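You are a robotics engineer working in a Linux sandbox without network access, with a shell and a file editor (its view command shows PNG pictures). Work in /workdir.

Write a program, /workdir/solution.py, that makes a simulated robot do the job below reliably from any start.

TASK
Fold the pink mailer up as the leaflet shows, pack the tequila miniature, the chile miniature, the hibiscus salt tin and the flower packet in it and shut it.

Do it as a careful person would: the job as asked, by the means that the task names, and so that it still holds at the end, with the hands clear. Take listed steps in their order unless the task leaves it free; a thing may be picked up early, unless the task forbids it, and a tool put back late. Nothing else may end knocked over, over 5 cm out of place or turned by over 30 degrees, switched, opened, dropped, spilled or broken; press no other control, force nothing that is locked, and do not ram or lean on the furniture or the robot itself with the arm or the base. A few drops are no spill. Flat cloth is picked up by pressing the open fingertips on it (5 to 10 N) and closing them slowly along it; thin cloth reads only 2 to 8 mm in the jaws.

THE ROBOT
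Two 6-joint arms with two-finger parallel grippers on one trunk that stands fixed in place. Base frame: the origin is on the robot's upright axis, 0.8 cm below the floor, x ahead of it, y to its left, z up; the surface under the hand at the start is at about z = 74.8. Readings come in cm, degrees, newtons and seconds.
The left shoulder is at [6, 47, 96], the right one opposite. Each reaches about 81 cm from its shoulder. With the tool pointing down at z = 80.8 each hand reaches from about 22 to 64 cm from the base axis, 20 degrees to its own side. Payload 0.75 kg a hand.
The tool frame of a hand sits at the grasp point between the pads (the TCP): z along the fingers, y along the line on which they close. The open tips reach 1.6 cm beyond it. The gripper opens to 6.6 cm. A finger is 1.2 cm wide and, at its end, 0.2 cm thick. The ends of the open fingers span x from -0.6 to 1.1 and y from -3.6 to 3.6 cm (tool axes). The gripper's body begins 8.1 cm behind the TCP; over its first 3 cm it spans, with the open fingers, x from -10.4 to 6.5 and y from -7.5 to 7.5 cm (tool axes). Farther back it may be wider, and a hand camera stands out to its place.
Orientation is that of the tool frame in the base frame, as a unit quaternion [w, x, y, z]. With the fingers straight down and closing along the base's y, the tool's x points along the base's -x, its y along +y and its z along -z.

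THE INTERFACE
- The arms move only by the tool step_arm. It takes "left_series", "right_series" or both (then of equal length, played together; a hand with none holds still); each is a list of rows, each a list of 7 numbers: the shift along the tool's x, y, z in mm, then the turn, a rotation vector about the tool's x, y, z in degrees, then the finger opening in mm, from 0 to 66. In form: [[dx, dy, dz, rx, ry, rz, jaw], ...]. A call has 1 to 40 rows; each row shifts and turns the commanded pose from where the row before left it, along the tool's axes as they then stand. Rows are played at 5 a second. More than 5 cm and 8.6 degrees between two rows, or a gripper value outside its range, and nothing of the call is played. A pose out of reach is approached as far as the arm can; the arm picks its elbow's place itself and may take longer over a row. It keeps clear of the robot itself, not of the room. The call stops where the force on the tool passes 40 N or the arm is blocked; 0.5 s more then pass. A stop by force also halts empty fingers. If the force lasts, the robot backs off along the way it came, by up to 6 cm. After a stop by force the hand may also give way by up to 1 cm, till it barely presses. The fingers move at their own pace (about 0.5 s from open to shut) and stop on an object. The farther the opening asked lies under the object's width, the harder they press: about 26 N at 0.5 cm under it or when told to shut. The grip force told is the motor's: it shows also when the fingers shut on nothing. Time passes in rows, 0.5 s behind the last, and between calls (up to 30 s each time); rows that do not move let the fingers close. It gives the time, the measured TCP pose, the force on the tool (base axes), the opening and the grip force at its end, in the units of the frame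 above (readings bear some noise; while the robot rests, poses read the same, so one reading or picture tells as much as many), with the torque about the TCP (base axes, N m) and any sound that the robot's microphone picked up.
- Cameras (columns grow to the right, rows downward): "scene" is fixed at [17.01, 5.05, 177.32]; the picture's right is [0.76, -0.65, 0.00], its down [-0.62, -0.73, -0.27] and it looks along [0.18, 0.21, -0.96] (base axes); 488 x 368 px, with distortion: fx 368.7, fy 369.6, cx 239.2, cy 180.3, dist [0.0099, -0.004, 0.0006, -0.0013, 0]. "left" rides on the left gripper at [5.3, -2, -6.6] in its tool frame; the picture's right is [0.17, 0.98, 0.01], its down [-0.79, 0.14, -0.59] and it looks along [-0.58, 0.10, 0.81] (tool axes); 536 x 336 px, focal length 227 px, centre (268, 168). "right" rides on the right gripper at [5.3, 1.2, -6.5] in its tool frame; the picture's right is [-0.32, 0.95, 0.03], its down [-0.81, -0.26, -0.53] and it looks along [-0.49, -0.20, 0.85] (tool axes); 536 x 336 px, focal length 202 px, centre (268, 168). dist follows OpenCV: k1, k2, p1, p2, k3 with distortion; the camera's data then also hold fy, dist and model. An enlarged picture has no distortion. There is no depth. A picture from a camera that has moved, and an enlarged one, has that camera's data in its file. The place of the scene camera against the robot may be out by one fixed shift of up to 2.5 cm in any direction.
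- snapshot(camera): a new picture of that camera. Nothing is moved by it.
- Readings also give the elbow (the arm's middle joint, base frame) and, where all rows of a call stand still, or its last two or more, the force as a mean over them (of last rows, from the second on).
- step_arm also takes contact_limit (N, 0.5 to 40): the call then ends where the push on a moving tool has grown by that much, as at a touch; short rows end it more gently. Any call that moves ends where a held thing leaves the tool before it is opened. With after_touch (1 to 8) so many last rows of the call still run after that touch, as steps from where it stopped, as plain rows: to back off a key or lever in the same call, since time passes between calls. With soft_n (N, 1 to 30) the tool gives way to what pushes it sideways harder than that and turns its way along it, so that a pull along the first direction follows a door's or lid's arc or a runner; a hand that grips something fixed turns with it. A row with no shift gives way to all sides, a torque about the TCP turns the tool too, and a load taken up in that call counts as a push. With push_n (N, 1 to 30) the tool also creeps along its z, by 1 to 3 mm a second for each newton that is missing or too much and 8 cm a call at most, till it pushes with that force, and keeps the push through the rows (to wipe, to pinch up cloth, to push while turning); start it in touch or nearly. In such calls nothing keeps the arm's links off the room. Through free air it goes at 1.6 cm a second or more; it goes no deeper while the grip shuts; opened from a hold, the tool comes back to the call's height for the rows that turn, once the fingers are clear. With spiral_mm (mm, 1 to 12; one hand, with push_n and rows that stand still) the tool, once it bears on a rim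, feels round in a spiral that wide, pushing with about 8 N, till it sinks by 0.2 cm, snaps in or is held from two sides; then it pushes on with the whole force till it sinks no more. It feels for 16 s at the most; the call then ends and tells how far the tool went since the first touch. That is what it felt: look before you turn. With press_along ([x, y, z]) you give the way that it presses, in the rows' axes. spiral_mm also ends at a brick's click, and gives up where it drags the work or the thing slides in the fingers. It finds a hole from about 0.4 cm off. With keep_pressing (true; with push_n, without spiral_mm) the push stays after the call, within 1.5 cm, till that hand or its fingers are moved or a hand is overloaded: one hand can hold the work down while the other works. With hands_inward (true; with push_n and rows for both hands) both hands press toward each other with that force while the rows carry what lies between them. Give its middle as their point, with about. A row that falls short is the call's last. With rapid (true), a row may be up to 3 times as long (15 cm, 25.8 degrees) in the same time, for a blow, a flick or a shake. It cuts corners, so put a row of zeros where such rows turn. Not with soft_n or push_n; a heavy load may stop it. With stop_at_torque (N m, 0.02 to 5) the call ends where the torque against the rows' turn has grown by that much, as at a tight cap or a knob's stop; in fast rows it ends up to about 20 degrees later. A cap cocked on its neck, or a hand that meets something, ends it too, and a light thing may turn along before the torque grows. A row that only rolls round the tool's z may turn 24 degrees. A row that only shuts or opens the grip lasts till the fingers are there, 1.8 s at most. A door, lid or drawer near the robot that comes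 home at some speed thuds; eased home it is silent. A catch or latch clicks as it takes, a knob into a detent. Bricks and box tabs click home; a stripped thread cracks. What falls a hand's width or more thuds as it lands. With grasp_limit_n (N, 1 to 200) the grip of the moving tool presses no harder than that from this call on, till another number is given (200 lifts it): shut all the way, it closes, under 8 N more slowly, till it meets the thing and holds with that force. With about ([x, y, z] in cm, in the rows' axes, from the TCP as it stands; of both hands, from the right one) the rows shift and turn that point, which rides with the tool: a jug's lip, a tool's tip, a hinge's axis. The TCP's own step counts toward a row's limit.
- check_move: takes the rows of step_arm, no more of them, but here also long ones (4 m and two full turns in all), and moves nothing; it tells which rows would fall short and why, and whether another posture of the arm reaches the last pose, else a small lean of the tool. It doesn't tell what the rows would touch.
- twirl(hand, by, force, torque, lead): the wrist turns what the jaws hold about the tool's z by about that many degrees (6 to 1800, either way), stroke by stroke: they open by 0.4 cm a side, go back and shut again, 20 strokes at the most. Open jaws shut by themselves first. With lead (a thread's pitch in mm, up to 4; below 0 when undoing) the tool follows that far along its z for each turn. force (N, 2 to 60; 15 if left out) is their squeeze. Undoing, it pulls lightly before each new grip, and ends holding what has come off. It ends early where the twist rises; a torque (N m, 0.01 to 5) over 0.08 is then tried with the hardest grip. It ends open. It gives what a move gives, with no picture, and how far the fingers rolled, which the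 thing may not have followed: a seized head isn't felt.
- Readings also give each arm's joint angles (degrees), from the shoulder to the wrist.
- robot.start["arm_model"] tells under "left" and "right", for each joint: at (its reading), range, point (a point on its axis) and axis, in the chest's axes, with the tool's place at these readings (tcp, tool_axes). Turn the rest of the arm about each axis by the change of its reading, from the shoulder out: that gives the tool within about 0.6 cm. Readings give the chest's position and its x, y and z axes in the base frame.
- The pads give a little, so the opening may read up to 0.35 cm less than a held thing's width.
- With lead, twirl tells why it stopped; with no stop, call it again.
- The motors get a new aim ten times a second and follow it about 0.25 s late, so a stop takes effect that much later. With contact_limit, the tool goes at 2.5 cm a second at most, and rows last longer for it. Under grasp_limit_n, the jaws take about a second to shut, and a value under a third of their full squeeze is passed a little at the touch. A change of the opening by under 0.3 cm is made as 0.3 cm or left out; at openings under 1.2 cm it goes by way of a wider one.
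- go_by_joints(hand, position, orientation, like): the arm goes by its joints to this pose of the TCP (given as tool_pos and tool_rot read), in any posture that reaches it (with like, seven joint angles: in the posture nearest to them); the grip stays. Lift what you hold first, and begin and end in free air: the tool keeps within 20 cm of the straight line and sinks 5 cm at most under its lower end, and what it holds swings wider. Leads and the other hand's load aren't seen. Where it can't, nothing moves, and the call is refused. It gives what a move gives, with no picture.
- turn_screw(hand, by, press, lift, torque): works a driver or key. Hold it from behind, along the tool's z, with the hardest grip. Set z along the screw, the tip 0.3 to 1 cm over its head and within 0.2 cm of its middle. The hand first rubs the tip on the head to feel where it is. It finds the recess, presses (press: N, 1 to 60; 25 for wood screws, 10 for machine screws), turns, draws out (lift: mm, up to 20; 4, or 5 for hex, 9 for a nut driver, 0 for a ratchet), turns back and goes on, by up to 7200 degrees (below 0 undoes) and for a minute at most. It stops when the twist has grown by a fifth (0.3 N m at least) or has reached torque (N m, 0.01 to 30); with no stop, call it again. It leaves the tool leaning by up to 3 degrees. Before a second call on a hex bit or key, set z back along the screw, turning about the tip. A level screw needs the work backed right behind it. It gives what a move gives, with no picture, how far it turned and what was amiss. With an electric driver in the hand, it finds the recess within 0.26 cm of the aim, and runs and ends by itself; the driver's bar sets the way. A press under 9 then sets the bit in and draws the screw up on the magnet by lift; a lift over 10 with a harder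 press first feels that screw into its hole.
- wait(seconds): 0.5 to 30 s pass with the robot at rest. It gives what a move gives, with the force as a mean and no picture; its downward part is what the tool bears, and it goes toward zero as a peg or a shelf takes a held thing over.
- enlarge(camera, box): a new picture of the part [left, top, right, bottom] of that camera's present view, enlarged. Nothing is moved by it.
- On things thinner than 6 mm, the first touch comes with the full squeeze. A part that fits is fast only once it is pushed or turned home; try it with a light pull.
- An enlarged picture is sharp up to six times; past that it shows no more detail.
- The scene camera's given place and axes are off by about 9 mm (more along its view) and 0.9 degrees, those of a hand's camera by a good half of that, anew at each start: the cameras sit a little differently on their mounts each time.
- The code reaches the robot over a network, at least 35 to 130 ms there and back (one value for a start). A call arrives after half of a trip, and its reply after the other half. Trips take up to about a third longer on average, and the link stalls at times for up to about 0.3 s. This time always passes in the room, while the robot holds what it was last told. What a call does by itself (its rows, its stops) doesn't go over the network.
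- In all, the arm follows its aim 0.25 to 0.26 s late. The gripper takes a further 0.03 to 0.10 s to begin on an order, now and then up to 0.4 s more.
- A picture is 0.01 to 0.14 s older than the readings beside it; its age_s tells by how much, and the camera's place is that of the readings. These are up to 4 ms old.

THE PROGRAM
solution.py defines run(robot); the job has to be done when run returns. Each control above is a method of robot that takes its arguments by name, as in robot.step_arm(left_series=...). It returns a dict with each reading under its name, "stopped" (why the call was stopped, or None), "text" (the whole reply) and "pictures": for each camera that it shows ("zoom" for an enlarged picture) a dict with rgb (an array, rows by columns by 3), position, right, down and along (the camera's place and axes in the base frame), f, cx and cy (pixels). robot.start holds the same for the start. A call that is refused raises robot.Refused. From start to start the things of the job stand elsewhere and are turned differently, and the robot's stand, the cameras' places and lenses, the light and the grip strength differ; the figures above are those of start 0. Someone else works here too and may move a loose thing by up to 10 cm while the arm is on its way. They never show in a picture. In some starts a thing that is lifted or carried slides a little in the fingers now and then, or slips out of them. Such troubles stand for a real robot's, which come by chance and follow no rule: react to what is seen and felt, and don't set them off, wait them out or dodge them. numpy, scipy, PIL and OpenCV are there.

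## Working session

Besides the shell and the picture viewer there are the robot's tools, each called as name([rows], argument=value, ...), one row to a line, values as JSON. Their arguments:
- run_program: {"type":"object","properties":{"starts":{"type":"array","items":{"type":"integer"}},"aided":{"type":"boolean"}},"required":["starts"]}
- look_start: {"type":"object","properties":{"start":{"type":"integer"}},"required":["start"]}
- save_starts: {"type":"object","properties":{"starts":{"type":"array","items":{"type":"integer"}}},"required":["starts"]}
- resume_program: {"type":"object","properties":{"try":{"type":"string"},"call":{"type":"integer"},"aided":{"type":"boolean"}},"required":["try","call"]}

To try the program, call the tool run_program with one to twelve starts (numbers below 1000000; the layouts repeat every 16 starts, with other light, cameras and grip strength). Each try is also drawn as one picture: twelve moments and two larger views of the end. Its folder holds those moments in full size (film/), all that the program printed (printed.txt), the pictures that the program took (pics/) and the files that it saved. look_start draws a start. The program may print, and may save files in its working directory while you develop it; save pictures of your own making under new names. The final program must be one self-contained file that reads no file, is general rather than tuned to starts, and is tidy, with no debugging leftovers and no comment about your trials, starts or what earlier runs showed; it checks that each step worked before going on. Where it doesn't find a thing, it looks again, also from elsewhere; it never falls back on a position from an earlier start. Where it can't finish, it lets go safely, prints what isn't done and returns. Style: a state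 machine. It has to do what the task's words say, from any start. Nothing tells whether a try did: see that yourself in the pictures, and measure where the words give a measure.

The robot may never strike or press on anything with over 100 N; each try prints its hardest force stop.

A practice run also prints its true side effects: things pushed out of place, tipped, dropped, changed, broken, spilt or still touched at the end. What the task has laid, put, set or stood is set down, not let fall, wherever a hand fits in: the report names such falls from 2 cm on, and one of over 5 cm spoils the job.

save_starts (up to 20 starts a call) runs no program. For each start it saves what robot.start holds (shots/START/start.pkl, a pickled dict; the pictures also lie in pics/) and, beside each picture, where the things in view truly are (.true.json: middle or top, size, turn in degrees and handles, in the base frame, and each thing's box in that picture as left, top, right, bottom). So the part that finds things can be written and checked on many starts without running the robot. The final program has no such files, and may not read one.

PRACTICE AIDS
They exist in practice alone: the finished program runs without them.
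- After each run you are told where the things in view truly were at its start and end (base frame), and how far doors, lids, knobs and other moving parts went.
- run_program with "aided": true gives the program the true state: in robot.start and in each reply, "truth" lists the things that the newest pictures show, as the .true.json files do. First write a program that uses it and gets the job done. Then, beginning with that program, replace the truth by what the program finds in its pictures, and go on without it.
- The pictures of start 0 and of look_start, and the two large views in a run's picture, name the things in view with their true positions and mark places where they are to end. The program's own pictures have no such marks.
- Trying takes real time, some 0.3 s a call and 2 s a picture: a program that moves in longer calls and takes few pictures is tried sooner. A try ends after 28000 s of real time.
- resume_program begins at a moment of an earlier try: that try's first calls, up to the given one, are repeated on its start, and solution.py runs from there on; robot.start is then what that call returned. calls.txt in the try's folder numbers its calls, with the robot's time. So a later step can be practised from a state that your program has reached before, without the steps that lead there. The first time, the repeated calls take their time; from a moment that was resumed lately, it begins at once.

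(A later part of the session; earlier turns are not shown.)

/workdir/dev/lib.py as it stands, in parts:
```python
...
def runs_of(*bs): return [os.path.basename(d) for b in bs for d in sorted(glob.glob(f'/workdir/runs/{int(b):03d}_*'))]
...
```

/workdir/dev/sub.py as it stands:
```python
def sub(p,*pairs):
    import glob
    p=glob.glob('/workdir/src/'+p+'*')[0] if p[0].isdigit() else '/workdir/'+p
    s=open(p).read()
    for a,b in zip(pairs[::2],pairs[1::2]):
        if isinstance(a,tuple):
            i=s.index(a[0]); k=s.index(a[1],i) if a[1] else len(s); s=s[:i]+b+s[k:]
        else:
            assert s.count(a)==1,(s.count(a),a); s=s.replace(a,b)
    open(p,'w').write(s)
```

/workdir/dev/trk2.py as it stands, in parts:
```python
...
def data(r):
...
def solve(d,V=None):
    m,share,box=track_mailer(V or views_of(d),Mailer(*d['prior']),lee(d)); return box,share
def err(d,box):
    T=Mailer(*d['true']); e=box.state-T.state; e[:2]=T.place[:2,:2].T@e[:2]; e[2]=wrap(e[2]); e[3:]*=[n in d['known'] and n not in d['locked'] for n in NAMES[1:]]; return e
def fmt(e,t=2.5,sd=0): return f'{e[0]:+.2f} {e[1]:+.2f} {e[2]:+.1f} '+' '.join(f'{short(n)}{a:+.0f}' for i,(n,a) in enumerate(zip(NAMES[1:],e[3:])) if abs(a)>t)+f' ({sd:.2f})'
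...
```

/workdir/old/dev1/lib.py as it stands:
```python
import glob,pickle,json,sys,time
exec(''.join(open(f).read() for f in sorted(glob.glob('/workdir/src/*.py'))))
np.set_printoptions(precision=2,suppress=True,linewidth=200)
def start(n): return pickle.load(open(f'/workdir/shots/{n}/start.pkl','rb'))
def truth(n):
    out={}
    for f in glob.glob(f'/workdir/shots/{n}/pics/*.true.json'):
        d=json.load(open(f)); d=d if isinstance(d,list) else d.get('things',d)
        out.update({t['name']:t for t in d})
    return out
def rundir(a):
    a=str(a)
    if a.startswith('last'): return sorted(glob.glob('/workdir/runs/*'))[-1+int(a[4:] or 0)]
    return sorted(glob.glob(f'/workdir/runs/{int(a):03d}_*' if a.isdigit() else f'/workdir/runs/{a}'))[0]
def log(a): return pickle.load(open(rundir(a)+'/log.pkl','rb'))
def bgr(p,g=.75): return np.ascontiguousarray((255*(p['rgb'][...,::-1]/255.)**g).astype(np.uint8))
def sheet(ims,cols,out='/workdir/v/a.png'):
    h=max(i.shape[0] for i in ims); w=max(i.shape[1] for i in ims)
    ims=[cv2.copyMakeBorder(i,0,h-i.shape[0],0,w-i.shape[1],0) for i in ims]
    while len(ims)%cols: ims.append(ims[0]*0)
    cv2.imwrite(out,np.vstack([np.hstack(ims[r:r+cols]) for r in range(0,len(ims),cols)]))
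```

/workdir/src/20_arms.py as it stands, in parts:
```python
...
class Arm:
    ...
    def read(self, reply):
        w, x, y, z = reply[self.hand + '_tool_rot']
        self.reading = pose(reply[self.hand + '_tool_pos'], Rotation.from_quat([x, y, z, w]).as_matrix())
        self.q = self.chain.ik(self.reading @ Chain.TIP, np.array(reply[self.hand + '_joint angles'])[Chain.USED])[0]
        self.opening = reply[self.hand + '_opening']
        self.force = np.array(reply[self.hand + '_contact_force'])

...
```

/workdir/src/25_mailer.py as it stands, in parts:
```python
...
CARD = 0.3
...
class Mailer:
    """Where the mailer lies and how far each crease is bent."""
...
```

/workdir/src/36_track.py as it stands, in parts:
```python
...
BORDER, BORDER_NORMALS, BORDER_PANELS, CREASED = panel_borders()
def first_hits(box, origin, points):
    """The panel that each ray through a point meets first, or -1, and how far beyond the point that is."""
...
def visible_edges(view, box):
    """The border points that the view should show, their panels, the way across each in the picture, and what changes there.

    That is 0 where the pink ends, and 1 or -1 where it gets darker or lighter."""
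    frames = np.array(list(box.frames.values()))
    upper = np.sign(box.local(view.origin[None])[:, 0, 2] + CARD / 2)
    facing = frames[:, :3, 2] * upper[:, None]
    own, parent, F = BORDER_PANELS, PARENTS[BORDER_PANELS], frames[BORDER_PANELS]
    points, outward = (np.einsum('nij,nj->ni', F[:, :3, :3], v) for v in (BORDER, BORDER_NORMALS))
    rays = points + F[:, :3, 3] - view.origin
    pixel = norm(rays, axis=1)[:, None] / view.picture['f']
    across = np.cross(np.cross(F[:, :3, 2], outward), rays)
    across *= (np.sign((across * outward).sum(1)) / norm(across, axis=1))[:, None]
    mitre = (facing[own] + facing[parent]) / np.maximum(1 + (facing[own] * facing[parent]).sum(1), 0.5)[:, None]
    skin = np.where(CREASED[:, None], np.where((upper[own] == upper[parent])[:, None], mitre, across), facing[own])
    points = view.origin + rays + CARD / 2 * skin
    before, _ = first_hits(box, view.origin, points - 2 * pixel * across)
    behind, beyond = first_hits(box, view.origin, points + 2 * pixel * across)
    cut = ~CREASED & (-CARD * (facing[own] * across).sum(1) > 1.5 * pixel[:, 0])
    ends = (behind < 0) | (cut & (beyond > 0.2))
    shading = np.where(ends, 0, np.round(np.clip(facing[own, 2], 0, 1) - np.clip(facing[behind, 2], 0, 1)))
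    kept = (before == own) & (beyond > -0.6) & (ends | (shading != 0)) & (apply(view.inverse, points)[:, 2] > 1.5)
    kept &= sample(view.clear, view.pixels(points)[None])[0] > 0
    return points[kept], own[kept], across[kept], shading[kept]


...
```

```bash
cd /workdir && cat src/42_sight.py src/44_porter.py; cat dev/t21.py; cat dev/trk2.py
```

```text
# ---------------------------------------------------------------- looking

class Sight(Hands):
    """Takes pictures and keeps the mailer, the room and the items up to date."""

    def figure(self, arm=None, q=None):
        """Balls that fill both arms as they stand, or with one of them at q."""
        balls = [a.balls(q, 0) if a is arm else a.balls(a.q + a.offset, a.opening) for a in self.arms]
        return [np.concatenate(part) for part in zip(*balls)]

    def scene_picture(self, points):
        whole = self.robot.start['pictures']['scene']
        at = pixels(whole, apply(inv(self.scene_fix @ camera_pose(whole)), points[:, None] + 4 * np.vstack([np.eye(3), -np.eye(3)])))
        box = np.clip([at.min((0, 1)), at.max((0, 1))], 0, whole['rgb'].shape[1::-1])
        return self.robot.enlarge(camera='scene', box=[int(v) for v in box.ravel()])['pictures']['zoom']

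    def scene_view(self, points):
        picture = self.scene_picture(points)
        return View(picture, self.scene_fix @ camera_pose(picture), *self.figure(), self.tone['scene'])

    def hand_view(self, arm):
        picture = self.picture(arm.hand)
        return View(picture, arm.camera(picture), *self.figure(), self.tone[arm.hand])

    def look(self, loose=(), held=(), slack=1):
        """Measure the mailer afresh, given the angles of creases that are held and the likely ones of those that were let go."""
        box = self.box.bent({**dict(held), **dict(loose)})
        leeway = np.r_[vec(0.5, 0.5, 1.5) * slack, [0.4 if name in self.locked else 8 if name in loose else 1.5 for name in NAMES[1:]]]
        _, share, self.box = track_mailer([self.scene_view(box.corners()), *map(self.hand_view, self.arms)], box, leeway)
        note(share=share)
        if share < 0.3:
            raise Trouble('the mailer does not look as it should')

    def study_blank(self, arm):
        """Take varied pictures of the flat blank by a hand's camera, and learn the arm's friction on the way."""
        shots, lags = [], []
        for q in viewpoints(arm, self.robot.start['pictures'][arm.hand], self.box.place, 9, lambda q: self.clearance(arm, q, 6.6) > 3):
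            rows = self.route(arm, q, arm.jaw)
            before = rows[-4][0] if len(rows) > 3 else arm.goal
            self.play({arm: rows})
            lags.append((np.sign(q - before) * (abs(q - before) > 0.4), arm.goal - arm.offset + arm.bias + arm.lead * arm.play - arm.q))
            shots.append((arm, arm.q, self.picture(arm.hand)))
        for j in range(6):
            rows = np.array([(abs(way[j]), way[j], abs(way[j]) * lag[j]) for way, lag in lags] + [(1, 0, arm.bias[j]), (0, 2, 2 * arm.play[j])])
            arm.bias[j], play = np.linalg.lstsq(rows[:, :2], rows[:, 2], rcond=None)[0]
            arm.play[j] = max(0.1, play)
        self.park(arm)
        return shots

    def outlooks(self, arm):
        """Postures well clear of everything, each with the eye that the hand's camera has there."""
        for _ in range(160):
            p = self.rng.uniform((25, 14, 15) if arm is self.left else (25, -18, 15), (50, 48, 25) if arm is self.left else (50, 8, 25)) + self.table * Z
            T = pose(p, pointing(*self.rng.uniform((-50, 58, -165), (50, 100, 165)) + heading(p - arm.shoulder) * X))
            q = arm.solve(T)
            if q is not None and q[4] > 20 and q[2] > 25 and self.clearance(arm, q, 0) > 3:
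                yield q, Eye(self.robot.start['pictures'][arm.hand], T @ arm.mount, *self.figure(arm, q))

    def look_over(self, arm, points, count):
        """Views by a hand's camera that show the points from above."""
        options = [(q, eye.worth(points)) for q, eye in self.outlooks(arm)]
        need, chosen, views = np.full(len(points), 0.55), [], []
        for _ in range(min(count, len(options))):
            q, worth = max(options, key=lambda option: np.minimum(option[1], need).sum())
            need = np.maximum(need - worth, 0.1 * need)
            chosen.append(q)
        for q in sorted(chosen, key=lambda q: q[5] * np.sign(-arm.goal[5])):
            self.play({arm: self.route(arm, q, 0)})
            views.append(self.hand_view(arm))
        self.park(arm)
        return views

    def look_round(self):
        """Views of all the table beside the mailer."""
        points = lattice(np.arange(19, 68, 2.5), np.arange(-26, 62, 2.5), self.table + Item.HEIGHT).reshape(-1, 3)
        points = points[self.box.distances(points).min(0) > 2]
        views = [self.scene_view(points * [1.2, 1.1, 1])]
        for arm in self.arms:
            views += self.look_over(arm, points[arm.side * (points[:, 1] - 14) < 0], 4)
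        return views

    def vacant(self, points, items):
        """Which points of the table these items may lie on."""
        free = (self.room.distances(points + 3 * Z) > 1) & (self.room.inland(points) > -1) & (self.box.distances(points + Z).min(0) > 0.5)
        return np.all([free] + [other.distances(points) > 1.3 for other in self.items if other.loose and other not in items], 0)

    def locate(self, views=()):
        """Find the items whose places are not known."""
        lost = [item for item in self.items if item.place is None]
        for attempt in range(3 if lost else 0):
            views = list(views) + (self.look_round() if attempt or not views else [])
            found = find_items(lost, views, flat_pose(42, 18, self.table, 0), (26, 46), self.box, lambda points: self.vacant(points, lost))
            note('locate', [(item.name[:3], round(float(f[0]), 2), f[1][:2, 3].round(1)) for item, f in zip(lost, found)])
            if min(likeness for likeness, _ in found) > 0.66 - 0.08 * attempt:
                for item, (_, item.place) in zip(lost, found):
                    item.loose = True
                return
        if lost:
            raise Trouble('not found: the ' + ', the '.join(item.name for item in lost))

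    def contents(self):
        """The colours inside the open box, where the scene camera sees them."""
        points = apply(self.box.place, INSIDE)
        view = self.scene_view(points)
        return np.where(view.shows(points)[:, None], sample(view.tones, view.pixels(points)[None])[0, :, 1:], np.nan)

    def confirm(self, arm, item, distance, reach=9):
        """Measure the item again by the hand's camera, and make sure that it has not moved."""
        def likely(points):
            return self.vacant(points, [item]) * (1 - 0.2 * ramp(norm(points - before[:3, 3], axis=1), 0.3, 2.3))

        before = item.place
        (likeness, item.place), = find_items([item], [self.hand_view(arm)], before, (reach, reach), self.box, likely)
        if abs(yaw_between(before, item.place)) > 90:
            item.place = item.place @ flat_pose(0, 0, 0, 180)
        note('  confirm', item.name[:3], float(likeness), untwist(inv(before) @ item.place)[[0, 1, 5]])
        if likeness < 0.45:
            item.place, item.loose = None, False
        if likeness < 0.45 or not close(before, item.place, distance, 20):
            raise Trouble('the %s is not where it was' % item.name)


# ---------------------------------------------------------------- carrying the items

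PACKING_ROLL = -110    # of either wrist, over the box
PACKING_LEANS = [(12, 0), (7, 0), (12, 6), (12, -6)]
ALL_LEANS = [(lean, cant) for lean in (12, 0, -12, 22, -22, 32, -32) for cant in (0, 8, -8)]
STEPS = vec(1.5, 1.5, 1.8, 15)    # the grid (x, y, height, turn) on which a way for an item is sought
MOVES = np.array([(x, y, 0, turn) for x, y, turn in itertools.product((-1, 0, 1), repeat=3)] + [(0, 0, 1, 0), (0, 0, -1, 0)])


def lookout(G):
    """Where a hand stops to look before it goes down to G."""
    return shifted(G, 3 * Z) @ pose((1.5, 0, -5))


class Porter(Sight):
    """Picks the items up and sets them down."""

    def arm_for(self, item):
        return self.left if item.place[1, 3] > 5 else self.right

    def leeway(self, arm, q, jaw, item):
        """How much room the arm has, the item aside; what is low and well known counts as four times as far."""
        gaps = self.gaps(arm, q, jaw)
        gaps.pop(item.name, None)
        gaps['table'] = gaps['table'][2 * len(FINGER):]
        gaps['mailer'][2 * len(FINGER):] /= 4
        return min(3, *(gap.min() * (1 if name in ('room', 'own arm', 'hand') else 4) for name, gap in gaps.items()))

    def reaches(self, arm, G, jaw, item):
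        """The arm's leeway at G and on its way down to it, less if the wrist is wound the wrong way; -9 out of reach."""
        q, room = arm.solve(lookout(G)), 3
        if q is None:
            return -9
        for T in (lookout(G), shifted(G, 5 * Z), shifted(G, 2.5 * Z), G):
            q, miss = arm.chain.ik(T, q)
            if miss > 0.05 or q[1] > 64 or q[2] < 25 or q[4] < 15 or abs(q[5]) > 160:
                return -9
            room = min(room, self.leeway(arm, q, jaw, item))
        return room * (1 - abs(q[5] - PACKING_ROLL) / 600)

    def best_grasp(self, arm, item, place, leans):
        return max(((self.reaches(arm, place @ G, 6.6, item) * (1 - 0.04 * i), G) for i, lean in enumerate(leans) for G in item.grasps(*lean)),
                   key=lambda option: option[0])

    def room_to_pack(self, item, place):
        """The leeway for taking the item from there once the box stands open at its spot."""
        now, self.box = self.box, Mailer(self.pack_spot, OPEN_BOX)
        room = self.best_grasp(self.arm_for(item), item, place, PACKING_LEANS[:1])[0]
        self.box = now
        return room

    def space(self, item, place):
        """How far the item would be from everything else."""
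        points = apply(place, item.outline + 0.3 * Z)
        return min(self.room.distances(points).min(), 3 * self.box.distances(points).min(),
                   *(other.distances(points).min() for other in self.items if other.loose and other is not item))

    def take_up(self, arm, item, G):
        """Grasp the item at G in its frame; gives the grasp as it came out."""
        self.travel(arm, lookout(item.place @ G), 6.6)
        self.confirm(arm, item, 2.5)
        self.move(arm, shifted(item.place @ G, 2.6 * Z))
        self.settle(arm)
        self.confirm(arm, item, 0.9)
        self.move(arm, shifted(item.place @ G, 2.3 * Z), item.place @ G, step=0.8)
        self.grip(arm, 0, grasp_limit_n=item.squeeze)
        note('  grasp', item.name, arm.opening)
        if abs(arm.opening - item.width + 0.1) > 0.55:
            item.place, item.loose = None, False
            raise Trouble('the %s is not between the fingers' % item.name)
        self.confirm(arm, item, 1.5, reach=1)
        return inv(item.place) @ arm.tip

    def ferry(self, arm, item, G, end, then):
        """Rows that carry the held item to just above end, as low as the way allows, and on through more poses."""
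        def room(q):
            return min(self.leeway(arm, q, item.width, item), self.space(item, arm.chain.fk(q) @ inv(G)), (q[4] - 12) / 3)

        def place(node):
            return end @ flat_pose(*(node * STEPS + [0, 0, 1, 0]))

        def offer(cost, node, q, way):
            left = norm([*node[:2], wrap(node[3], 360 / STEPS[3])])
            cost += tolls.get(node, 0)
            heapq.heappush(queue, (cost + 1.5 * left, next(order), cost, node in tolls, node, q, way, left))

        least = min(0.1, room(arm.goal) - 0.3)
        queue, order, tolls, passed = [], itertools.count(), {}, set()
        offer(0, tuple(np.round(np.r_[(inv(end) @ item.place)[:2, 3], 0, yaw_between(end, item.place)] / STEPS)), arm.goal, [])
        while queue and len(tolls) < 9000:
            _, _, cost, paid, node, q, way, left = heapq.heappop(queue)
            if node not in tolls:
                q, miss = arm.chain.ik(place(node) @ G, q)
                spare = room(q) - 20 * miss
                tolls[node] = 6 * max(0, 2 - spare) ** 2
                if spare < least and way:
                    passed.add(node)
            if not paid:
                offer(cost, node, q, way)
            elif node not in passed:
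                passed.add(node)
                if left == 0:
                    way = np.array([*way, node])
                    poses = [shifted(item.place, Z)] + [place(node) for node in (way[1:] + way[:-1]) / 2]
                    return arm.line([T @ G for T in then], step=1.2, after=arm.line([T @ G for T in poses], step=2.2, turn=8))
                for step in MOVES:
                    near = tuple(node + step)
                    if near not in passed and near[2] in (0, 1):
                        offer(cost + norm(step) + near[2], near, q, way + [node])
        raise Trouble('there is no clear way for the ' + item.name)

    def set_down(self, arm, item, G, rows, end, jaw):
        """Carry the item by the rows, which end above end, and lower it there."""
        item.place, item.loose, self.load = None, False, arm
        self.play({arm: rows})
        self.settle(arm)
        self.move(arm, shifted(end @ G, -0.1 * Z), step=0.3)
        note('  down', arm.opening, untwist(inv(end) @ arm.tip @ inv(G)))
        if self.dropped():
            raise Trouble('the %s has slipped out' % item.name)
        item.place, self.load = end, None
        self.grip(arm, jaw, grasp_limit_n=200)

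    def unload(self, arm):
        """Bring an item whose carrying was cut short down to the table, if it is still held."""
        self.load = None
        x, _, z = self.tip_of(arm)
        if arm.opening > 0.8 and not (self.box.holds(arm.aim) and z < 5 and self.box.angles['front wall'] > 45):
            clear = shifted(arm.aim, self.box.place[:3, 0] * arm.side * max(0, 17 - x) * (z > 5))
            self.move(arm, clear, shifted(clear, (0.3 - z) * Z), step=0.6)

    def free_spot(self, arm, item, G, busy):
        """The nearest pose for the item that is off the busy points and easy to take it from."""
        points = lattice(np.arange(22, 60, 1.5), np.arange(-26, 58, 1.5), self.table).reshape(-1, 3)
        points = points[(self.room.distances(points) > 3.5) & (self.room.inland(points) > 3) & (norm(points - arm.shoulder, axis=1) < 68)]
        points = [p for p in sorted(points, key=lambda p: norm(p - item.place[:3, 3])) if norm(busy - p, axis=1).min() > 3.6]
        for margin, ease in ((3, 1.8), (2.3, 0.9), (1.6, 0.6)):
            for p in points:
                for turn in (0, 30, -30, 60, -60, 90, -90):
                    place = pose(p, rot(Z * turn) @ item.place[:3, :3])
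                    if (min(item.distances(busy, place).min(), self.space(item, place)) > margin and self.reaches(arm, place @ G, 6.6, item) > 0.6
                            and self.room_to_pack(item, place) > ease):
                        return place
        raise Trouble('there is no free spot for the ' + item.name)

    def set_aside(self, item, busy):
        arm = self.arm_for(item)
        self.park(self.other(arm))
        room, G = self.best_grasp(arm, item, item.place, ALL_LEANS)
        note('aside', item.name, untwist(item.place)[[0, 1, 5]], room)
        if room < 0.3:
            return self.rake(arm, item)
        end = self.free_spot(arm, item, G, busy)
        note('  to', untwist(end)[[0, 1, 5]])
        G = self.take_up(arm, item, G)
        self.set_down(arm, item, G, self.ferry(arm, item, G, end, [shifted(end, 0.8 * Z)]), end, 6.6)
        item.loose = True
        self.move(arm, shifted(arm.aim, 5 * Z))
        self.confirm(arm, item, 2)

    def rake(self, arm, item):
        """Draw an item that cannot be grasped into the open, with the fingertips pressed on its top."""
        presses = [pose(item.HEIGHT * Z - 0.7 * X, pointing(azimuth, elevation, roll))
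                   for elevation in (80, 68, 56) for azimuth in range(0, 360, 45) for roll in (0, 180)]
        G = max(presses, key=lambda G: self.reaches(arm, item.place @ G, 2, item))
        ends = [shifted(item.place, 5 * vec(cos(a), sin(a), 0)) for a in range(0, 360, 30)]
        end = max(ends, key=lambda T: min(self.space(item, T), self.room.inland(T[:3, 3]), self.reaches(arm, T @ G, 2, item))
                  + self.best_grasp(arm, item, T, ALL_LEANS[:3])[0])
        note('  rake', self.reaches(arm, item.place @ G, 2, item), end[:2, 3])
        if self.reaches(arm, item.place @ G, 2, item) < 0:
            raise Trouble('the %s is out of reach' % item.name)
        self.travel(arm, lookout(item.place @ G), 6.6)
        self.confirm(arm, item, 2.5)
        self.move(arm, shifted(item.place @ G, Z), jaw=2)
        self.settle(arm)
        self.move(arm, item.place @ G, step=0.3, push=-3 * Z)
        self.move(arm, end @ G, step=0.5, push=-4 * Z)
        item.place = end
        self.let_go(arm)
        self.move(arm, lookout(end @ G), jaw=6.6)
        self.confirm(arm, item, 2.5)
# t21.py run:call[:t|f|n] … overlays (true, logged fit, new fit)
exec(open('/workdir/dev/trk2.py').read())
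ims=[]
for a in sys.argv[1:]:
    r,n,*k=a.split(':'); d=at_call(r,int(n)); V=views_of(d)
    for c in (k[0] if k else 'n'):
        box=solve(d,V)[0] if c=='n' else Mailer(*d['true' if c=='t' else 'fit']); ims+=show(V,box,f"{d['label']} {c} "+fmt(err(d,box)))
        print(a,c,fmt(err(d,box)),[round(float(x),2) for x in fit_mailer(V,box,np.minimum(lee(d),.5),Mailer(*d['prior']).state,lee(d))[:2]],[round(float(v.cover(box))) for v in V])
sheet(ims,3)
exec(open('/workdir/dev/looks.py').read())
def data(r):
    f=f'/workdir/v/L_{r}.pkl'
    if os.path.exists(f): return pickle.load(open(f,'rb'))
    j=job(r); out=[]
    for g in looks(r):
        e=g[0]; B=[a.balls(e['arms'][a.hand]['q'],e['arms'][a.hand]['opening']) for a in j.arms]; known={n for x in g for n,t in x['truth'].items() if 'now' in t}
        out.append(dict(label=label(g),n=int(g[-1]['tag'].split('#')[1]),prior=e['box'],true=e.get('true',e['fit']),fit=e['fit'],moved=e['moved'],slack=e['slack'],locked=e['locked'],known=known,
            views=[(x['pic'],cam_of(x),np.vstack([b[0] for b in B]),np.concatenate([b[1] for b in B]),j.tone[x['cam']]) for x in g]))
    pickle.dump(out,open(f,'wb')); return out
def views_of(d): return [View(*v) for v in d['views']]
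def lee(d): return np.r_[vec(.5,.5,1.5)*d['slack'],[.4 if n in d['locked'] else 8 if n in d['moved'] else 1.5 for n in NAMES[1:]]]
def solve(d,V=None):
    m,share,box=track_mailer(V or views_of(d),Mailer(*d['prior']),lee(d)); return box,share
def err(d,box):
    T=Mailer(*d['true']); e=box.state-T.state; e[:2]=T.place[:2,:2].T@e[:2]; e[2]=wrap(e[2]); e[3:]*=[n in d['known'] and n not in d['locked'] for n in NAMES[1:]]; return e
def fmt(e,t=2.5,sd=0): return f'{e[0]:+.2f} {e[1]:+.2f} {e[2]:+.1f} '+' '.join(f'{short(n)}{a:+.0f}' for i,(n,a) in enumerate(zip(NAMES[1:],e[3:])) if abs(a)>t)+f' ({sd:.2f})'
def show(V,box,tag=''):
    ims=[]
    for i,v in enumerate(V):
        im=bgr(v.picture); v.focus(box); m=np.zeros_like(v.clear,bool); m[::6,::6]=v.clear[::6,::6]==0; im[m]=(255,128,0)
        points,panels,across,shading=visible_edges(v,box)
        if len(points):
            at,normal,_,by=edge_slopes(v,box,points,panels,across); miss,trust=edge_offsets(v,at,normal,shading,2.5*np.hypot(1,.05*norm(by[:,:3],axis=1)))
            for a,n,m,t,sh in zip(at,normal,miss,trust,shading):
                cv2.line(im,tuple(np.round(a*8).astype(int)),tuple(np.round((a+n*m*(t>.4))*8).astype(int)),(0,0,255) if t<.4 else (0,255,255) if sh else (255,255,0),2,cv2.LINE_8,3)
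        cv2.putText(im,tag*(i==0),(4,14),0,.45,(0,255,255),1); ims.append(im)
    return ims
def at_call(r,n): return min(data(r),key=lambda d:abs(d['n']-n))
```

```bash
cd /workdir && cat src/25_mailer.py src/31_view.py; sed -n 300,340p src/50_job.py
```

```text
# ---------------------------------------------------------------- the mailer
# Mailer frame: origin on the middle of the floor's upper face, x to the right wall, y to the lid, z up.

CARD = 0.3


class Panel:
    """A flat part of the blank, creased to its parent at `crease` cm along `way` from the floor's middle."""

    def __init__(self, parent, way, crease, corners):
        self.parent, self.way = parent, way
        self.pivot, self.axis = crease * way - CARD / 2 * Z, np.cross(way, Z)
        self.corners = np.array(corners, float)
        if cv2.contourArea(self.corners.astype(np.float32), oriented=True) < 0:
            self.corners = self.corners[::-1]
        hull = cv2.convexHull(self.corners.astype(np.float32))[:, 0].astype(float)
        sides = np.roll(hull, -1, 0) - hull
        self.normals = sides[:, ::-1] * [1, -1] / norm(sides, axis=1)[:, None]
        self.limits = (self.normals * hull).sum(1)
        self.solid = np.array([(*corner, z) for z in (0, -CARD) for corner in hull])

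    def fold(self, angle):
        R = rot(self.axis * angle)
        return pose(self.pivot - R @ self.pivot, R)

    def beside(self, points):
        """How far outside the panel's outline points lie; below 0 inside it."""
        return (points[..., :2] @ self.normals.T - self.limits).max(-1)


def cut_blank():
    def across(half):
        return half + [(-x, y) for x, y in half[::-1] if x]

    def along(half):
        return half + [(x, -y) for x, y in half[::-1]]

    panels = {
        'floor': Panel(None, X, 0, across([(9.87, -5.9), (9.87, 5.9)])),
        'front wall': Panel('floor', -Y, 5.9, across([(0, -10.97), (0.55, -11.12), (0.97, -11.55), (1.12, -12.08), (9.6, -12.08), (9.6, -5.9)])),
        'back wall': Panel('floor', Y, 5.9, across([(9.6, 5.9), (9.6, 12.1)])),
        'lid': Panel('back wall', Y, 11.98, across([(8.8, 11.98), (8.8, 23.55)])),
        'tuck flap': Panel('lid', Y, 23.46, across([(8.33, 23.46), (8.33, 27), (8.15, 27.9), (7.6, 28.6), (7.1, 28.95), (6.2, 29.2)]))}
    ear = np.array([(9.5, 6.3), (14.72, 6.3), (15.1, 6.7), (15.1, 10.3), (12.58, 11.72), (9.5, 11.9)])
    wing = [(8.7, 12.43), (9.65, 12.58), (10.3, 12.87), (11.38, 13.63), (12.3, 14.62), (13.22, 15.92), (14.02, 17.27), (14.02, 21.15), (8.7, 23.1)]
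    inner = along([(22.7, 1.95), (23, 2.2), (23, 4.08), (22.7, 4.32), (22.7, 5.37), (16.62, 5.66)])
    for hand, side in zip(HANDS, (-1, 1)):
        for name, parent, crease, corners in (
                ('front ear', 'front wall', 9.5, ear * [1, -1]), ('back ear', 'back wall', 9.5, ear), ('lid wing', 'lid', 8.7, wing),
                ('outer wall', 'floor', 9.87, along([(16.05, 6.1), (9.87, 6.1)])),
                ('wall top', hand + ' outer wall', 15.93, along([(16.7, 5.67), (15.93, 5.67)])),
                ('inner wall', hand + ' wall top', 16.62, inner)):
            panels[hand + ' ' + name] = Panel(parent, side * X, crease, np.array(corners) * [side, 1])
    return panels


PANELS = cut_blank()
OPEN_BOX = {name: 90 for name in PANELS if 'wall' in name or 'ear' in name}
INSIDE = lattice(np.arange(-8.5, 9, 0.5), np.arange(-5, 5.5, 0.5), 2).reshape(-1, 3)


class Mailer:
    """Where the mailer lies and how far each crease is bent."""

    def __init__(self, place, angles=None):
        self.place = place
        self.angles = {**dict.fromkeys(PANELS, 0.0), **(angles or {})}
        self.frames = {None: place}
        for name, panel in PANELS.items():
            self.frames[name] = self.frames[panel.parent] @ panel.fold(self.angles[name])
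        del self.frames[None]
        self.inverses = inv(np.array(list(self.frames.values())))

    @property
    def state(self):
        """x, y, turn and the angle of each crease."""
        return np.r_[self.place[:2, 3], heading(self.place[:3, 0]), list(self.angles.values())[1:]]

    def posed(self, state):
        return Mailer(flat_pose(*state[:2], self.place[2, 3], state[2]), dict(zip(PANELS, (0, *state[3:]))))

    def moved(self, place):
        return Mailer(place, self.angles)

    def bent(self, angles):
        return Mailer(self.place, {**self.angles, **angles})

    def point(self, name, x, y, z=0):
        """Where a point of the flat blank has come to with its panel, in the mailer's frame."""
        return apply(inv(self.place) @ self.frames[name], (x, y, z))

    def corners(self):
        return np.vstack([apply(self.frames[name], panel.solid) for name, panel in PANELS.items()])

    def holds(self, place):
        return (abs((inv(self.place) @ place)[:2, 3]) < (9, 5.7)).all()

    def local(self, points):
        """The points in each panel's own flat frame."""
        return points @ self.inverses[:, :3, :3].transpose(0, 2, 1) + self.inverses[:, None, :3, 3]

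    def distances(self, points):
        """From each panel to each point."""
        local = self.local(points)
        beside = np.array([panel.beside(p) for panel, p in zip(PANELS.values(), local)])
        return np.hypot(np.maximum(beside, 0), np.maximum(abs(local[..., 2] + CARD / 2) - CARD / 2, 0))


# ---------------------------------------------------------------- pictures

def tones(rgb):
    """Brightness, redness and blueness, as logarithms."""
    return np.log(rgb + 5) @ np.array([[0.13, 1, 0], [0.14, -1, -1], [0.13, 0, 1]], np.float32)


def table_tone(pictures_and_poses):
    """A camera's tone of the table round the flat blank."""
    ring = []
    for picture, T in pictures_and_poses:
        inner, outer = (sample(smooth(picture), pixels(picture, apply(T, RIM + by * RIM_NORMALS))[None])[0] for by in (-0.7, 1.2))
        ring += list(tones(outer)[((tones(inner) - tones(outer))[:, 1] > 0.42) & (outer.min(1) > 20)])
    return np.median(ring, 0)


class Eye:
    """A camera at its true pose, with balls that fill the robot as it then stands."""

    def __init__(self, picture, camera, centres, radii):
        self.picture, self.origin, self.inverse = picture, camera[:3, 3], inv(camera)
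        self.size = vec(*picture['rgb'].shape[1::-1])
        apart = norm(centres - self.origin, axis=1) > radii + 1.3
        self.centres, self.radii = centres[apart] - self.origin, radii[apart]

    def pixels(self, points):
        return pixels(self.picture, apply(self.inverse, points))

    def shows(self, points):
        """Which of the points lie in the picture and not behind the robot."""
        at = self.pixels(points)
        shown = ((at > 3) & (at < self.size - 4)).all(-1) & (apply(self.inverse, points)[..., 2] > 1.5)
        rays = points[shown] - self.origin
        depth = norm(rays, axis=1)
        along = ((rays / depth[:, None]) @ self.centres.T).astype(np.float32)
        grazing = np.sqrt((self.centres ** 2).sum(1) - (1.1 * self.radii + 0.1) ** 2)
        crossings = np.sort((np.array(Room.TRUNK)[:, None] - self.origin) / (rays + 1e-9), 0)
        enter, leave = crossings[0].max(1), crossings[1].min(1)
        shown[shown] = ~((along > grazing) & (along < depth[:, None] + self.radii)).any(1) & ~((enter < leave) & (leave > 0) & (enter < 1))
        return shown

    def worth(self, points):
        """How well level things at these points are seen, from 0 to 1."""
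        rays = points - self.origin
        return self.shows(points) * (rays[..., 2] / norm(rays, axis=-1)) ** 4

    def shadow(self, box, shrink=1, names=PANELS):
        """The pixels that the mailer covers."""
        mask = np.zeros(np.ceil(self.size[::-1] / shrink).astype(int), np.uint8)
        for name in names:
            corners = apply(self.inverse @ box.frames[name], PANELS[name].solid)
            ahead = corners[:, 2] > 1
            if not ahead.all():
                a, b = corners[ahead][:, None], corners[~ahead][None]
                corners = np.vstack([corners[ahead], (a + (b - a) * ((a[..., 2:] - 1) / (a - b)[..., 2:])).reshape(-1, 3)])
            if len(corners):
                at = (pixels(self.picture, corners) + 0.5) / shrink - 0.5
                cv2.fillConvexPoly(mask, cv2.convexHull(np.round(at * 8).astype(np.int32)), 1, shift=3)
        return mask


class View(Eye):
    """What an eye saw, in tones against the table's."""

    def __init__(self, picture, camera, centres, radii, table):
        super().__init__(picture, camera, centres, radii)
        self.image = smooth(picture)
        self.tones = tones(self.image) - table
        self.neutral = math.exp(table[1] + 0.25)

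    def focus(self, box):
        """Mark the pixels in which the robot does not hide the mailer, and those of them that are surely pink or surely table."""
        self.distance = norm(self.origin - box.place[:3, 3]) + 5
        u, v = (np.arange(1.5, size, 4) - self.picture[centre] for size, centre in zip(self.size, ('cx', 'cy')))
        rays = lattice(u, v, self.picture['f']).transpose(1, 0, 2)
        shown = self.shows(apply(inv(self.inverse), rays * self.distance / norm(rays, axis=2)[..., None]))
        self.clear = cv2.resize(shown.astype(np.uint8), self.size.astype(int))
        bright, red, _ = cv2.split(self.tones.astype(np.float32))
        self.signs = self.clear * (ramp(red, 0.42, 0.5) * ramp(bright, -0.4, -0.25) - ramp(red, 0.15, 0.08))

    def cover(self, box):
        """How much pink the mailer covers, less how much table, in square centimetres."""
        return (self.shadow(box) * self.signs).sum() * (self.distance / self.picture['f']) ** 2
            self.look(held={'back wall': 88.5})
        if self.worker is left and not right.duty:
            self.anchor(right, self.side_key(9.5, 3))
            if left.duty:
                self.unpinch(left)
                self.trace(left, (19, 5.9, 10, 180, 32, 0, 3))
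            self.look()

    def front_ear(self):
        left = self.left
        if self.worker is left:
            self.steady()
        elif not left.duty:
            self.anchor(left, (4, -5.9, 2.5, 180, 70, 180, 0))
            self.look(held={'front wall': 90})
        self.fold_ear('front ear', -1, (185, 172, 168), 50)
        if left.duty:
            self.unpinch(left)
            self.look(held={'front wall': 88})
        return 'back_ear'

    def back_ear(self):
        self.steady()
        self.fold_ear('back ear', 1, (178, 170, 158), 35)
        return 'raise_side'

    @staticmethod
    def side_key(x, z, elevation=90, roll=-90, jaw=0, force=0):
        return x, -1.5, z, 180, elevation, roll, jaw, 0, 0, -force

    def roll_key(self, angle):
        """One fingertip on the inner wall, which points so far below level, and the other beside the outer wall."""
        radius, elevation = np.interp(angle, (15, 60, 72, 90), (5, 5.3, 5.2, 4.6)), np.interp(angle, (0, 35), (76, 90))
        x = 9.2 - radius * cos(angle) - 0.3 * sin(angle)
        return self.side_key(x, 6 - radius * sin(angle) + 0.2 * cos(angle), elevation, jaw=np.interp(angle, (0, 30), (10.8, 10)) - x)

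    def raise_side(self):
        """Raise the outer wall against the ears and lay the inner wall over them."""
        arm, key = self.worker, self.side_key
        outer, top, inner = self.names('outer wall', 'wall top', 'inner wall')
```

```bash
cd /workdir && time python3 dev/t21.py 093_start229:186:tfn; cat dev/looks.py | head -50; ls v/L_* | wc -l
```

```text
093_start229:186:tfn t +0.00 +0.00 +0.0  (0.00) [368.67, 0.73] [150, 287, 391]
093_start229:186:tfn f +0.01 +0.02 -0.3 FW-86 (0.00) [368.28, 0.71] [150, 287, 398]
093_start229:186:tfn n +0.01 +0.02 -0.3 FW-86 (0.00) [368.28, 0.71] [150, 287, 398]
exec(open('/workdir/dev/lib.py').read())
def short(n): return ''.join(w[0] for w in n.split()).upper() if n!='lid' else 'LID'
def looks(r):
    G={}
    for e in log(r):
        if 'look' in e: G.setdefault(e['look'],[]).append(e)
    return list(G.values())
def label(g): return g[0]['tag'].split()[0]+' '+','.join(short(n) for n in g[0]['moved'])
def wire(im,eye,box,col=(0,255,0)):
    for n,p in PANELS.items():
        P=apply(box.frames[n],np.c_[p.corners,np.zeros(len(p.corners))])
        if (apply(eye.inverse,P)[:,2]>1).all(): cv2.polylines(im,[np.round(eye.pixels(P)*8).astype(np.int32)],True,col,1,cv2.LINE_AA,3)
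5
real	0m2.546s
user	0m3.087s
sys	0m0.127s
```

View /workdir/v/a.png

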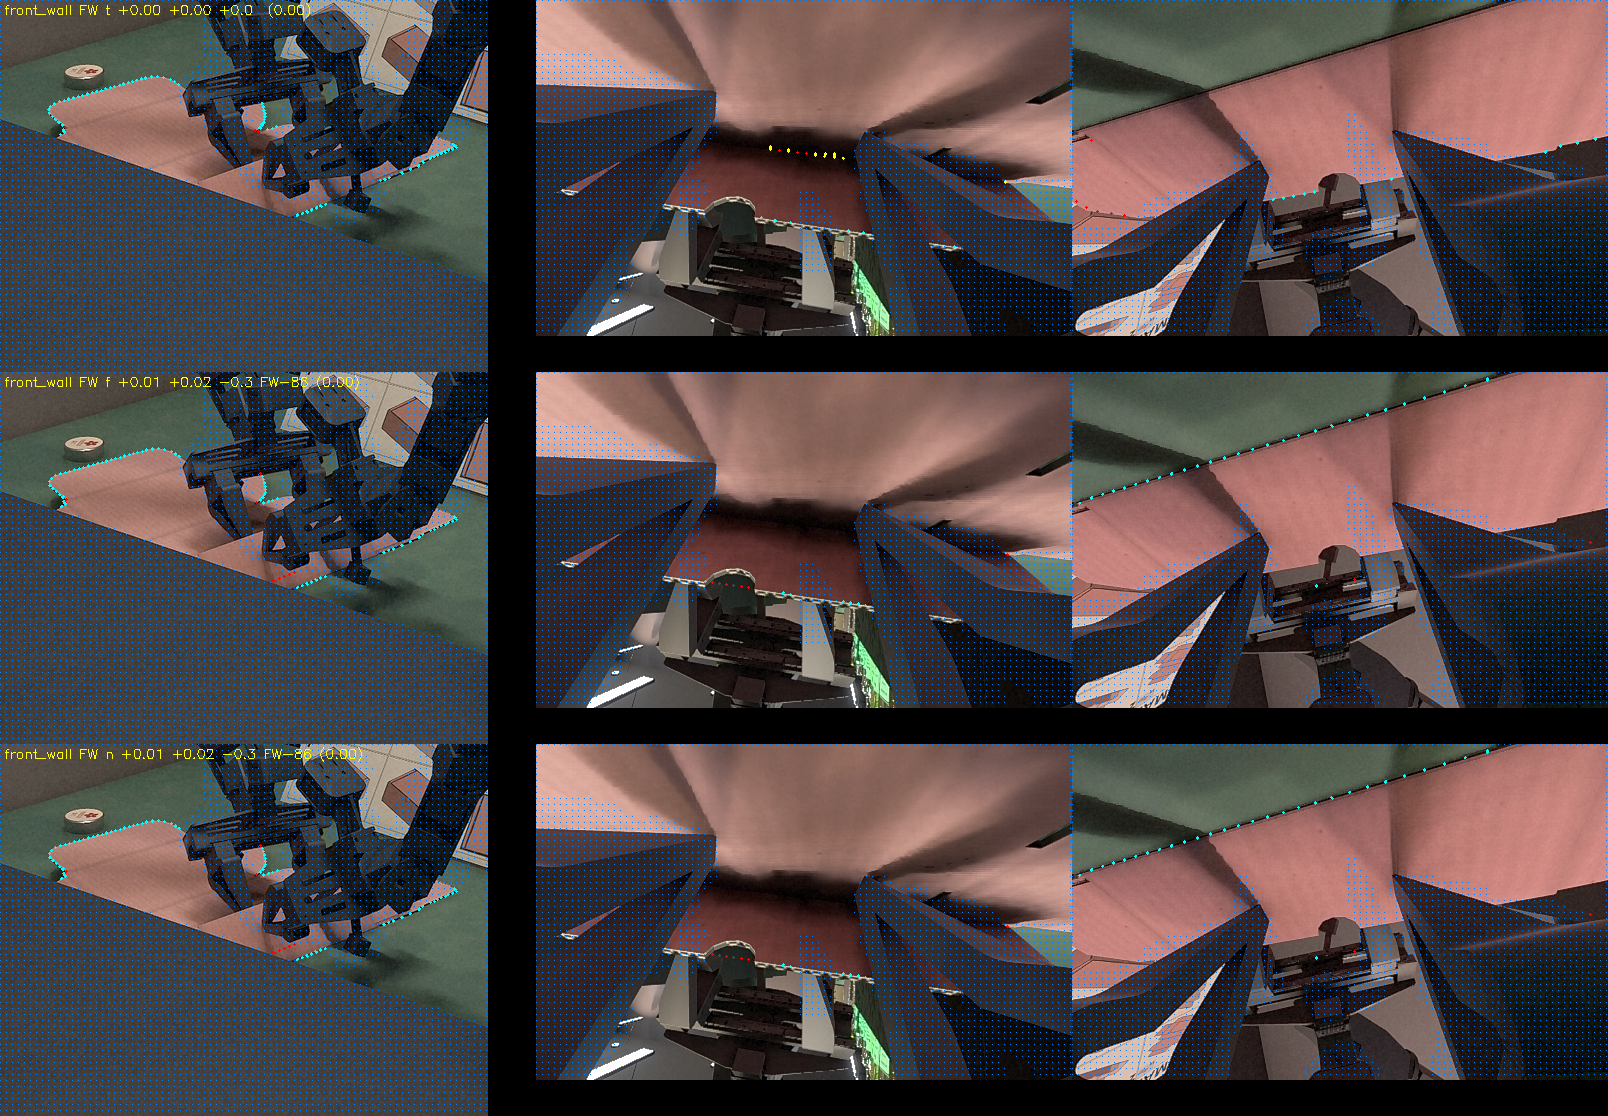

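```bash
cd /workdir && mkdir -p old/v11 && cp src/* old/v11/ && cat dev/lib.py | head -60; nproc; ls runs | tail -30; ls v/L_*
```

```text
import glob,pickle,json,sys,time
exec(''.join(open(f).read() for f in sorted(glob.glob('/workdir/src/*.py'))))
np.set_printoptions(precision=2,suppress=True,linewidth=200)
def start(n): return pickle.load(open(f'/workdir/shots/{n}/start.pkl','rb'))
def truth(n):
    out={}
    for f in glob.glob(f'/workdir/shots/{n}/pics/*.true.json'):
        d=json.load(open(f)); d=d if isinstance(d,list) else d.get('things',d)
        out.update({t['name']:t for t in d})
    return out
def rundir(a):
    a=str(a)
    if a.startswith('last'): return sorted(glob.glob('/workdir/runs/*'))[-1+int(a[4:] or 0)]
    return sorted(glob.glob(f'/workdir/runs/{int(a):03d}_*' if a.isdigit() else f'/workdir/runs/{a}'))[0]
def log(a): return pickle.load(open(rundir(a)+'/log.pkl','rb'))
def bgr(p,g=.75): return np.ascontiguousarray((255*(p['rgb'][...,::-1]/255.)**g).astype(np.uint8))
def sheet(ims,cols,out='/workdir/v/a.png'):
    h=max(i.shape[0] for i in ims); w=max(i.shape[1] for i in ims)
    ims=[cv2.copyMakeBorder(i,0,h-i.shape[0],0,w-i.shape[1],0) for i in ims]
    while len(ims)%cols: ims.append(ims[0]*0)
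    cv2.imwrite(out,np.vstack([np.hstack(ims[r:r+cols]) for r in range(0,len(ims),cols)]))
def ck(a,n=None):
    f=sorted(glob.glob(rundir(a)+'/ck_*.pkl'),key=lambda p:int(p.split('_')[-1][:-4])); return pickle.load(open(f[-1] if n is None else rundir(a)+f'/ck_{n}.pkl','rb'))
def cam_of(e): return e['fix']@camera_pose(e['pic']) if e['cam']=='scene' else e['arms'][e['cam']]['camera']
class Rb: pass
def rig(run):
    d,arms,st,_=ck(run); r=Rb(); r.start=st; j=Job(r)
    for a,s in zip(j.arms,arms): s.pop('chain'); a.__dict__.update(s)
    j.table=d['table']; j.d=d; return j
def view_of(j,e):
    B=[a.balls(e['arms'][a.hand]['q'],e['arms'][a.hand]['opening']) for a in j.arms]
    return View(e['pic'],cam_of(e),np.vstack([b[0] for b in B]),np.concatenate([b[1] for b in B]),j.tone[e['cam']])
def runs_of(*bs): return [os.path.basename(d) for b in bs for d in sorted(glob.glob(f'/workdir/runs/{int(b):03d}_*'))]
import os
def old_room(d):
    i=3 if len(d['low'])==4 else 2
    return Room(d['turn'],d['near'],d['right'],d['left'],(heading(d['axes'][i][:,0]),d['low'][i,0],d['high'][i,0]))
def job(run,n=None):
    d,arms,st,name=ck(run,n); r=Rb(); r.start=st; j=Job(r); j.__dict__.update(d); j.box=Mailer(*j.box)
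    j.room=old_room(d['room']); j.items=things()
    for i,s in zip(j.items,d['items']): i.__dict__.update(s)
    for a,s in zip(j.arms,arms): s.pop('chain'); a.__dict__.update(s)
    j.worker=getattr(j,d.get('worker','right'))
    if name!='explore': j.choose_spots()
    return j
def note(*a): pass
2
089_start210
090_start210
091_start212
091_start213
091_start214
091_start215
091_start216
091_start217
091_start218
091_start219
091_start220
091_start221
091_start222
091_start223
092_start224
092_start225
092_start226
092_start227
092_start228
092_start229
092_start230
092_start231
092_start232
092_start233
092_start234
092_start235
093_start227
093_start229
093_start230
093_start233
v/L_076_start13.pkl
v/L_076_start2.pkl
v/L_078_start38.pkl
v/L_078_start46.pkl
v/L_093_start229.pkl
```

```bash
cd /workdir && python3 - <<'E'
exec(open('/workdir/dev/sub.py').read())
sub('36', """    skin = np.where(CREASED[:, None], np.where((upper[own] == upper[parent])[:, None], mitre, across), facing[own])
    points = view.origin + rays + CARD / 2 * skin
    before, _ = first_hits(box, view.origin, points - 2 * pixel * across)
""", """    rounded = (CREASED & (upper[own] != upper[parent]))[:, None]
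    points = view.origin + rays + CARD / 2 * np.where(rounded, across, np.where(CREASED[:, None], mitre, facing[own]))
    before, _ = first_hits(box, view.origin, points - (2 * pixel + CARD * rounded) * across)
""")
E
python3 dev/t21.py 093_start229:186:tfn 093_start229:206:tfn | cat
cat > dev/reg.py <<'E'
# reg.py batch… : refit every logged look, print where old or new fit is off
import os; os.environ['OMP_NUM_THREADS']=os.environ['OPENBLAS_NUM_THREADS']='1'
exec(open('/workdir/dev/trk2.py').read()); cv2.setNumThreads(1)
from multiprocessing import Pool
def one(r):
    out=[]
    for d in data(r):
        box,share=solve(d); out.append((r,d['n'],d['label'],err(d,Mailer(*d['fit'])),err(d,box),share))
    os.remove(f'/workdir/v/L_{r}.pkl'); return out
if __name__=='__main__':
    R=sum(Pool(2).map(one,runs_of(*sys.argv[1:]),1),[]); pickle.dump(R,open('/workdir/v/reg.pkl','wb'))
    for r,n,l,a,b,s in R:
        if max(abs(a[:2]).max(),abs(b[:2]).max())>.3 or max(abs(a[3:]).max(),abs(b[3:]).max())>12 or s<.42: print(r,n,l,'|',fmt(a,6),'|',fmt(b,6,s))
    for k in (3,4):
        E=np.array([x[k] for x in R]); print(len(E),np.sqrt((E[:,:3]**2).mean(0)).round(3),np.sqrt((E[:,3:]**2).mean()).round(3))
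E
time python3 dev/reg.py 91 93
```

```text
093_start229:186:tfn t +0.00 +0.00 +0.0  (0.00) [382.3, 0.75] [150, 287, 391]
093_start229:186:tfn f +0.01 +0.02 -0.3 FW-86 (0.00) [368.28, 0.71] [150, 287, 398]
093_start229:186:tfn n -0.07 +0.20 -0.6  (0.00) [383.09, 0.75] [151, 281, 397]
093_start229:206:tfn t +0.00 +0.00 +0.0  (0.00) [370.99, 0.76] [149, 273, 382]
093_start229:206:tfn f +0.02 +0.12 -0.3 FW-93 (0.00) [363.13, 0.73] [149, 270, 392]
093_start229:206:tfn n +0.04 +0.27 -0.4 FW-3 (0.00) [368.39, 0.76] [150, 264, 392]
091_start212 216 haul  | +0.32 +0.07 +0.1  (0.00) | +0.31 +0.07 +0.1  (0.77)
091_start212 353 raise_side LOW,LWT,LIW | -0.11 +0.10 +0.2 LWT+13 LIW-15 (0.00) | -0.10 +0.10 +0.2 LWT+14 LIW-15 (0.80)
091_start212 524 hold_hinge  | -0.30 +0.10 -0.1  (0.00) | -0.30 +0.10 -0.1  (0.70)
091_start213 292 raise_side ROW,RWT,RIW | +0.11 +0.06 +0.1 RWT-11 RIW+16 (0.00) | +0.08 +0.06 +0.1 RWT-7 RIW+16 (0.69)
091_start216 422 raise_side LOW,LWT,LIW | +0.03 +0.02 +0.2 LWT+13 LIW-14 (0.00) | +0.03 +0.01 +0.2 LWT+15 LIW-15 (0.77)
091_start217 382 fold_ear LFE | -0.07 +0.14 +0.3 LFE-12 (0.00) | -0.07 +0.14 +0.3  (0.75)
091_start217 389 fold_ear LBE | -0.07 +0.14 +0.4 LFE-12 (0.00) | -0.07 +0.14 +0.4 LFE-12 (0.73)
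091_start217 422 raise_side LOW,LWT,LIW | -0.06 +0.18 +0.3 LFE-11 LWT+11 LIW-12 (0.00) | -0.03 +0.17 +0.2 LFE-11 LWT+14 LIW-13 (0.73)
091_start220 319 fold_ear RFE | +0.17 +0.07 -0.3 RFE-13 (0.00) | +0.17 +0.07 -0.3 RFE-13 (0.77)
091_start220 325 front_ear  | +0.13 +0.05 -0.1 RFE-13 (0.00) | +0.13 +0.05 -0.1 RFE-13 (0.72)
091_start220 333 steady  | +0.07 +0.06 -0.2 RFE-12 (0.00) | +0.07 +0.05 -0.2 RFE-12 (0.77)
091_start220 463 raise_side LOW,LWT,LIW | +0.06 +0.07 -0.0 LWT-12 LIW+8 (0.00) | +0.06 +0.07 +0.0 LWT-11 LIW+8 (0.65)
091_start221 365 raise_edge LWT,LIW | -0.16 -0.02 +0.4 LWT+13 (0.00) | -0.16 -0.02 +0.5 LWT+13 (0.72)
091_start221 494 pack  | -0.33 +0.06 -0.0  (0.00) | -0.31 +0.06 +0.1  (0.79)
091_start222 370 raise_side LOW,LWT,LIW | +0.05 +0.08 +0.3 LWT+11 LIW-10 (0.00) | +0.06 +0.08 +0.3 LWT+14 LIW-12 (0.78)
093_start229 186 front_wall FW | +0.01 +0.02 -0.3 FW-86 (0.00) | -0.07 +0.20 -0.6  (0.75)
093_start229 206 front_wall FW | +0.02 +0.12 -0.3 FW-93 (0.00) | +0.04 +0.27 -0.4  (0.76)
093_start229 251 back_wall BW,LID | -0.24 +0.06 -0.9 LFE+16 RFE+10 RBE+7 (0.00) | -0.05 +0.08 -0.7 LFE+15 RFE+10 RBE+7 (0.69)
093_start230 428 raise_side LOW,LWT,LIW | -0.15 +0.10 +0.3 LWT+13 LIW-14 (0.00) | -0.17 +0.11 +0.3 LWT+14 LIW-15 (0.76)
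093_start233 357 raise_side ROW,RWT,RIW | -0.07 +0.12 +0.0 RWT-13 RIW+14 (0.00) | -0.07 +0.12 -0.0 RWT-12 RIW+14 (0.78)
093_start233 432 raise_side LOW,LWT,LIW | -0.08 +0.10 +0.4 LWT+10 LIW-10 (0.00) | -0.07 +0.10 +0.4 LWT+13 LIW-11 (0.80)
867 [0.08 0.08 0.22] 1.717
867 [0.08 0.08 0.22] 1.356
real	7m30.592s
user	14m29.867s
sys	0m1.704s
```

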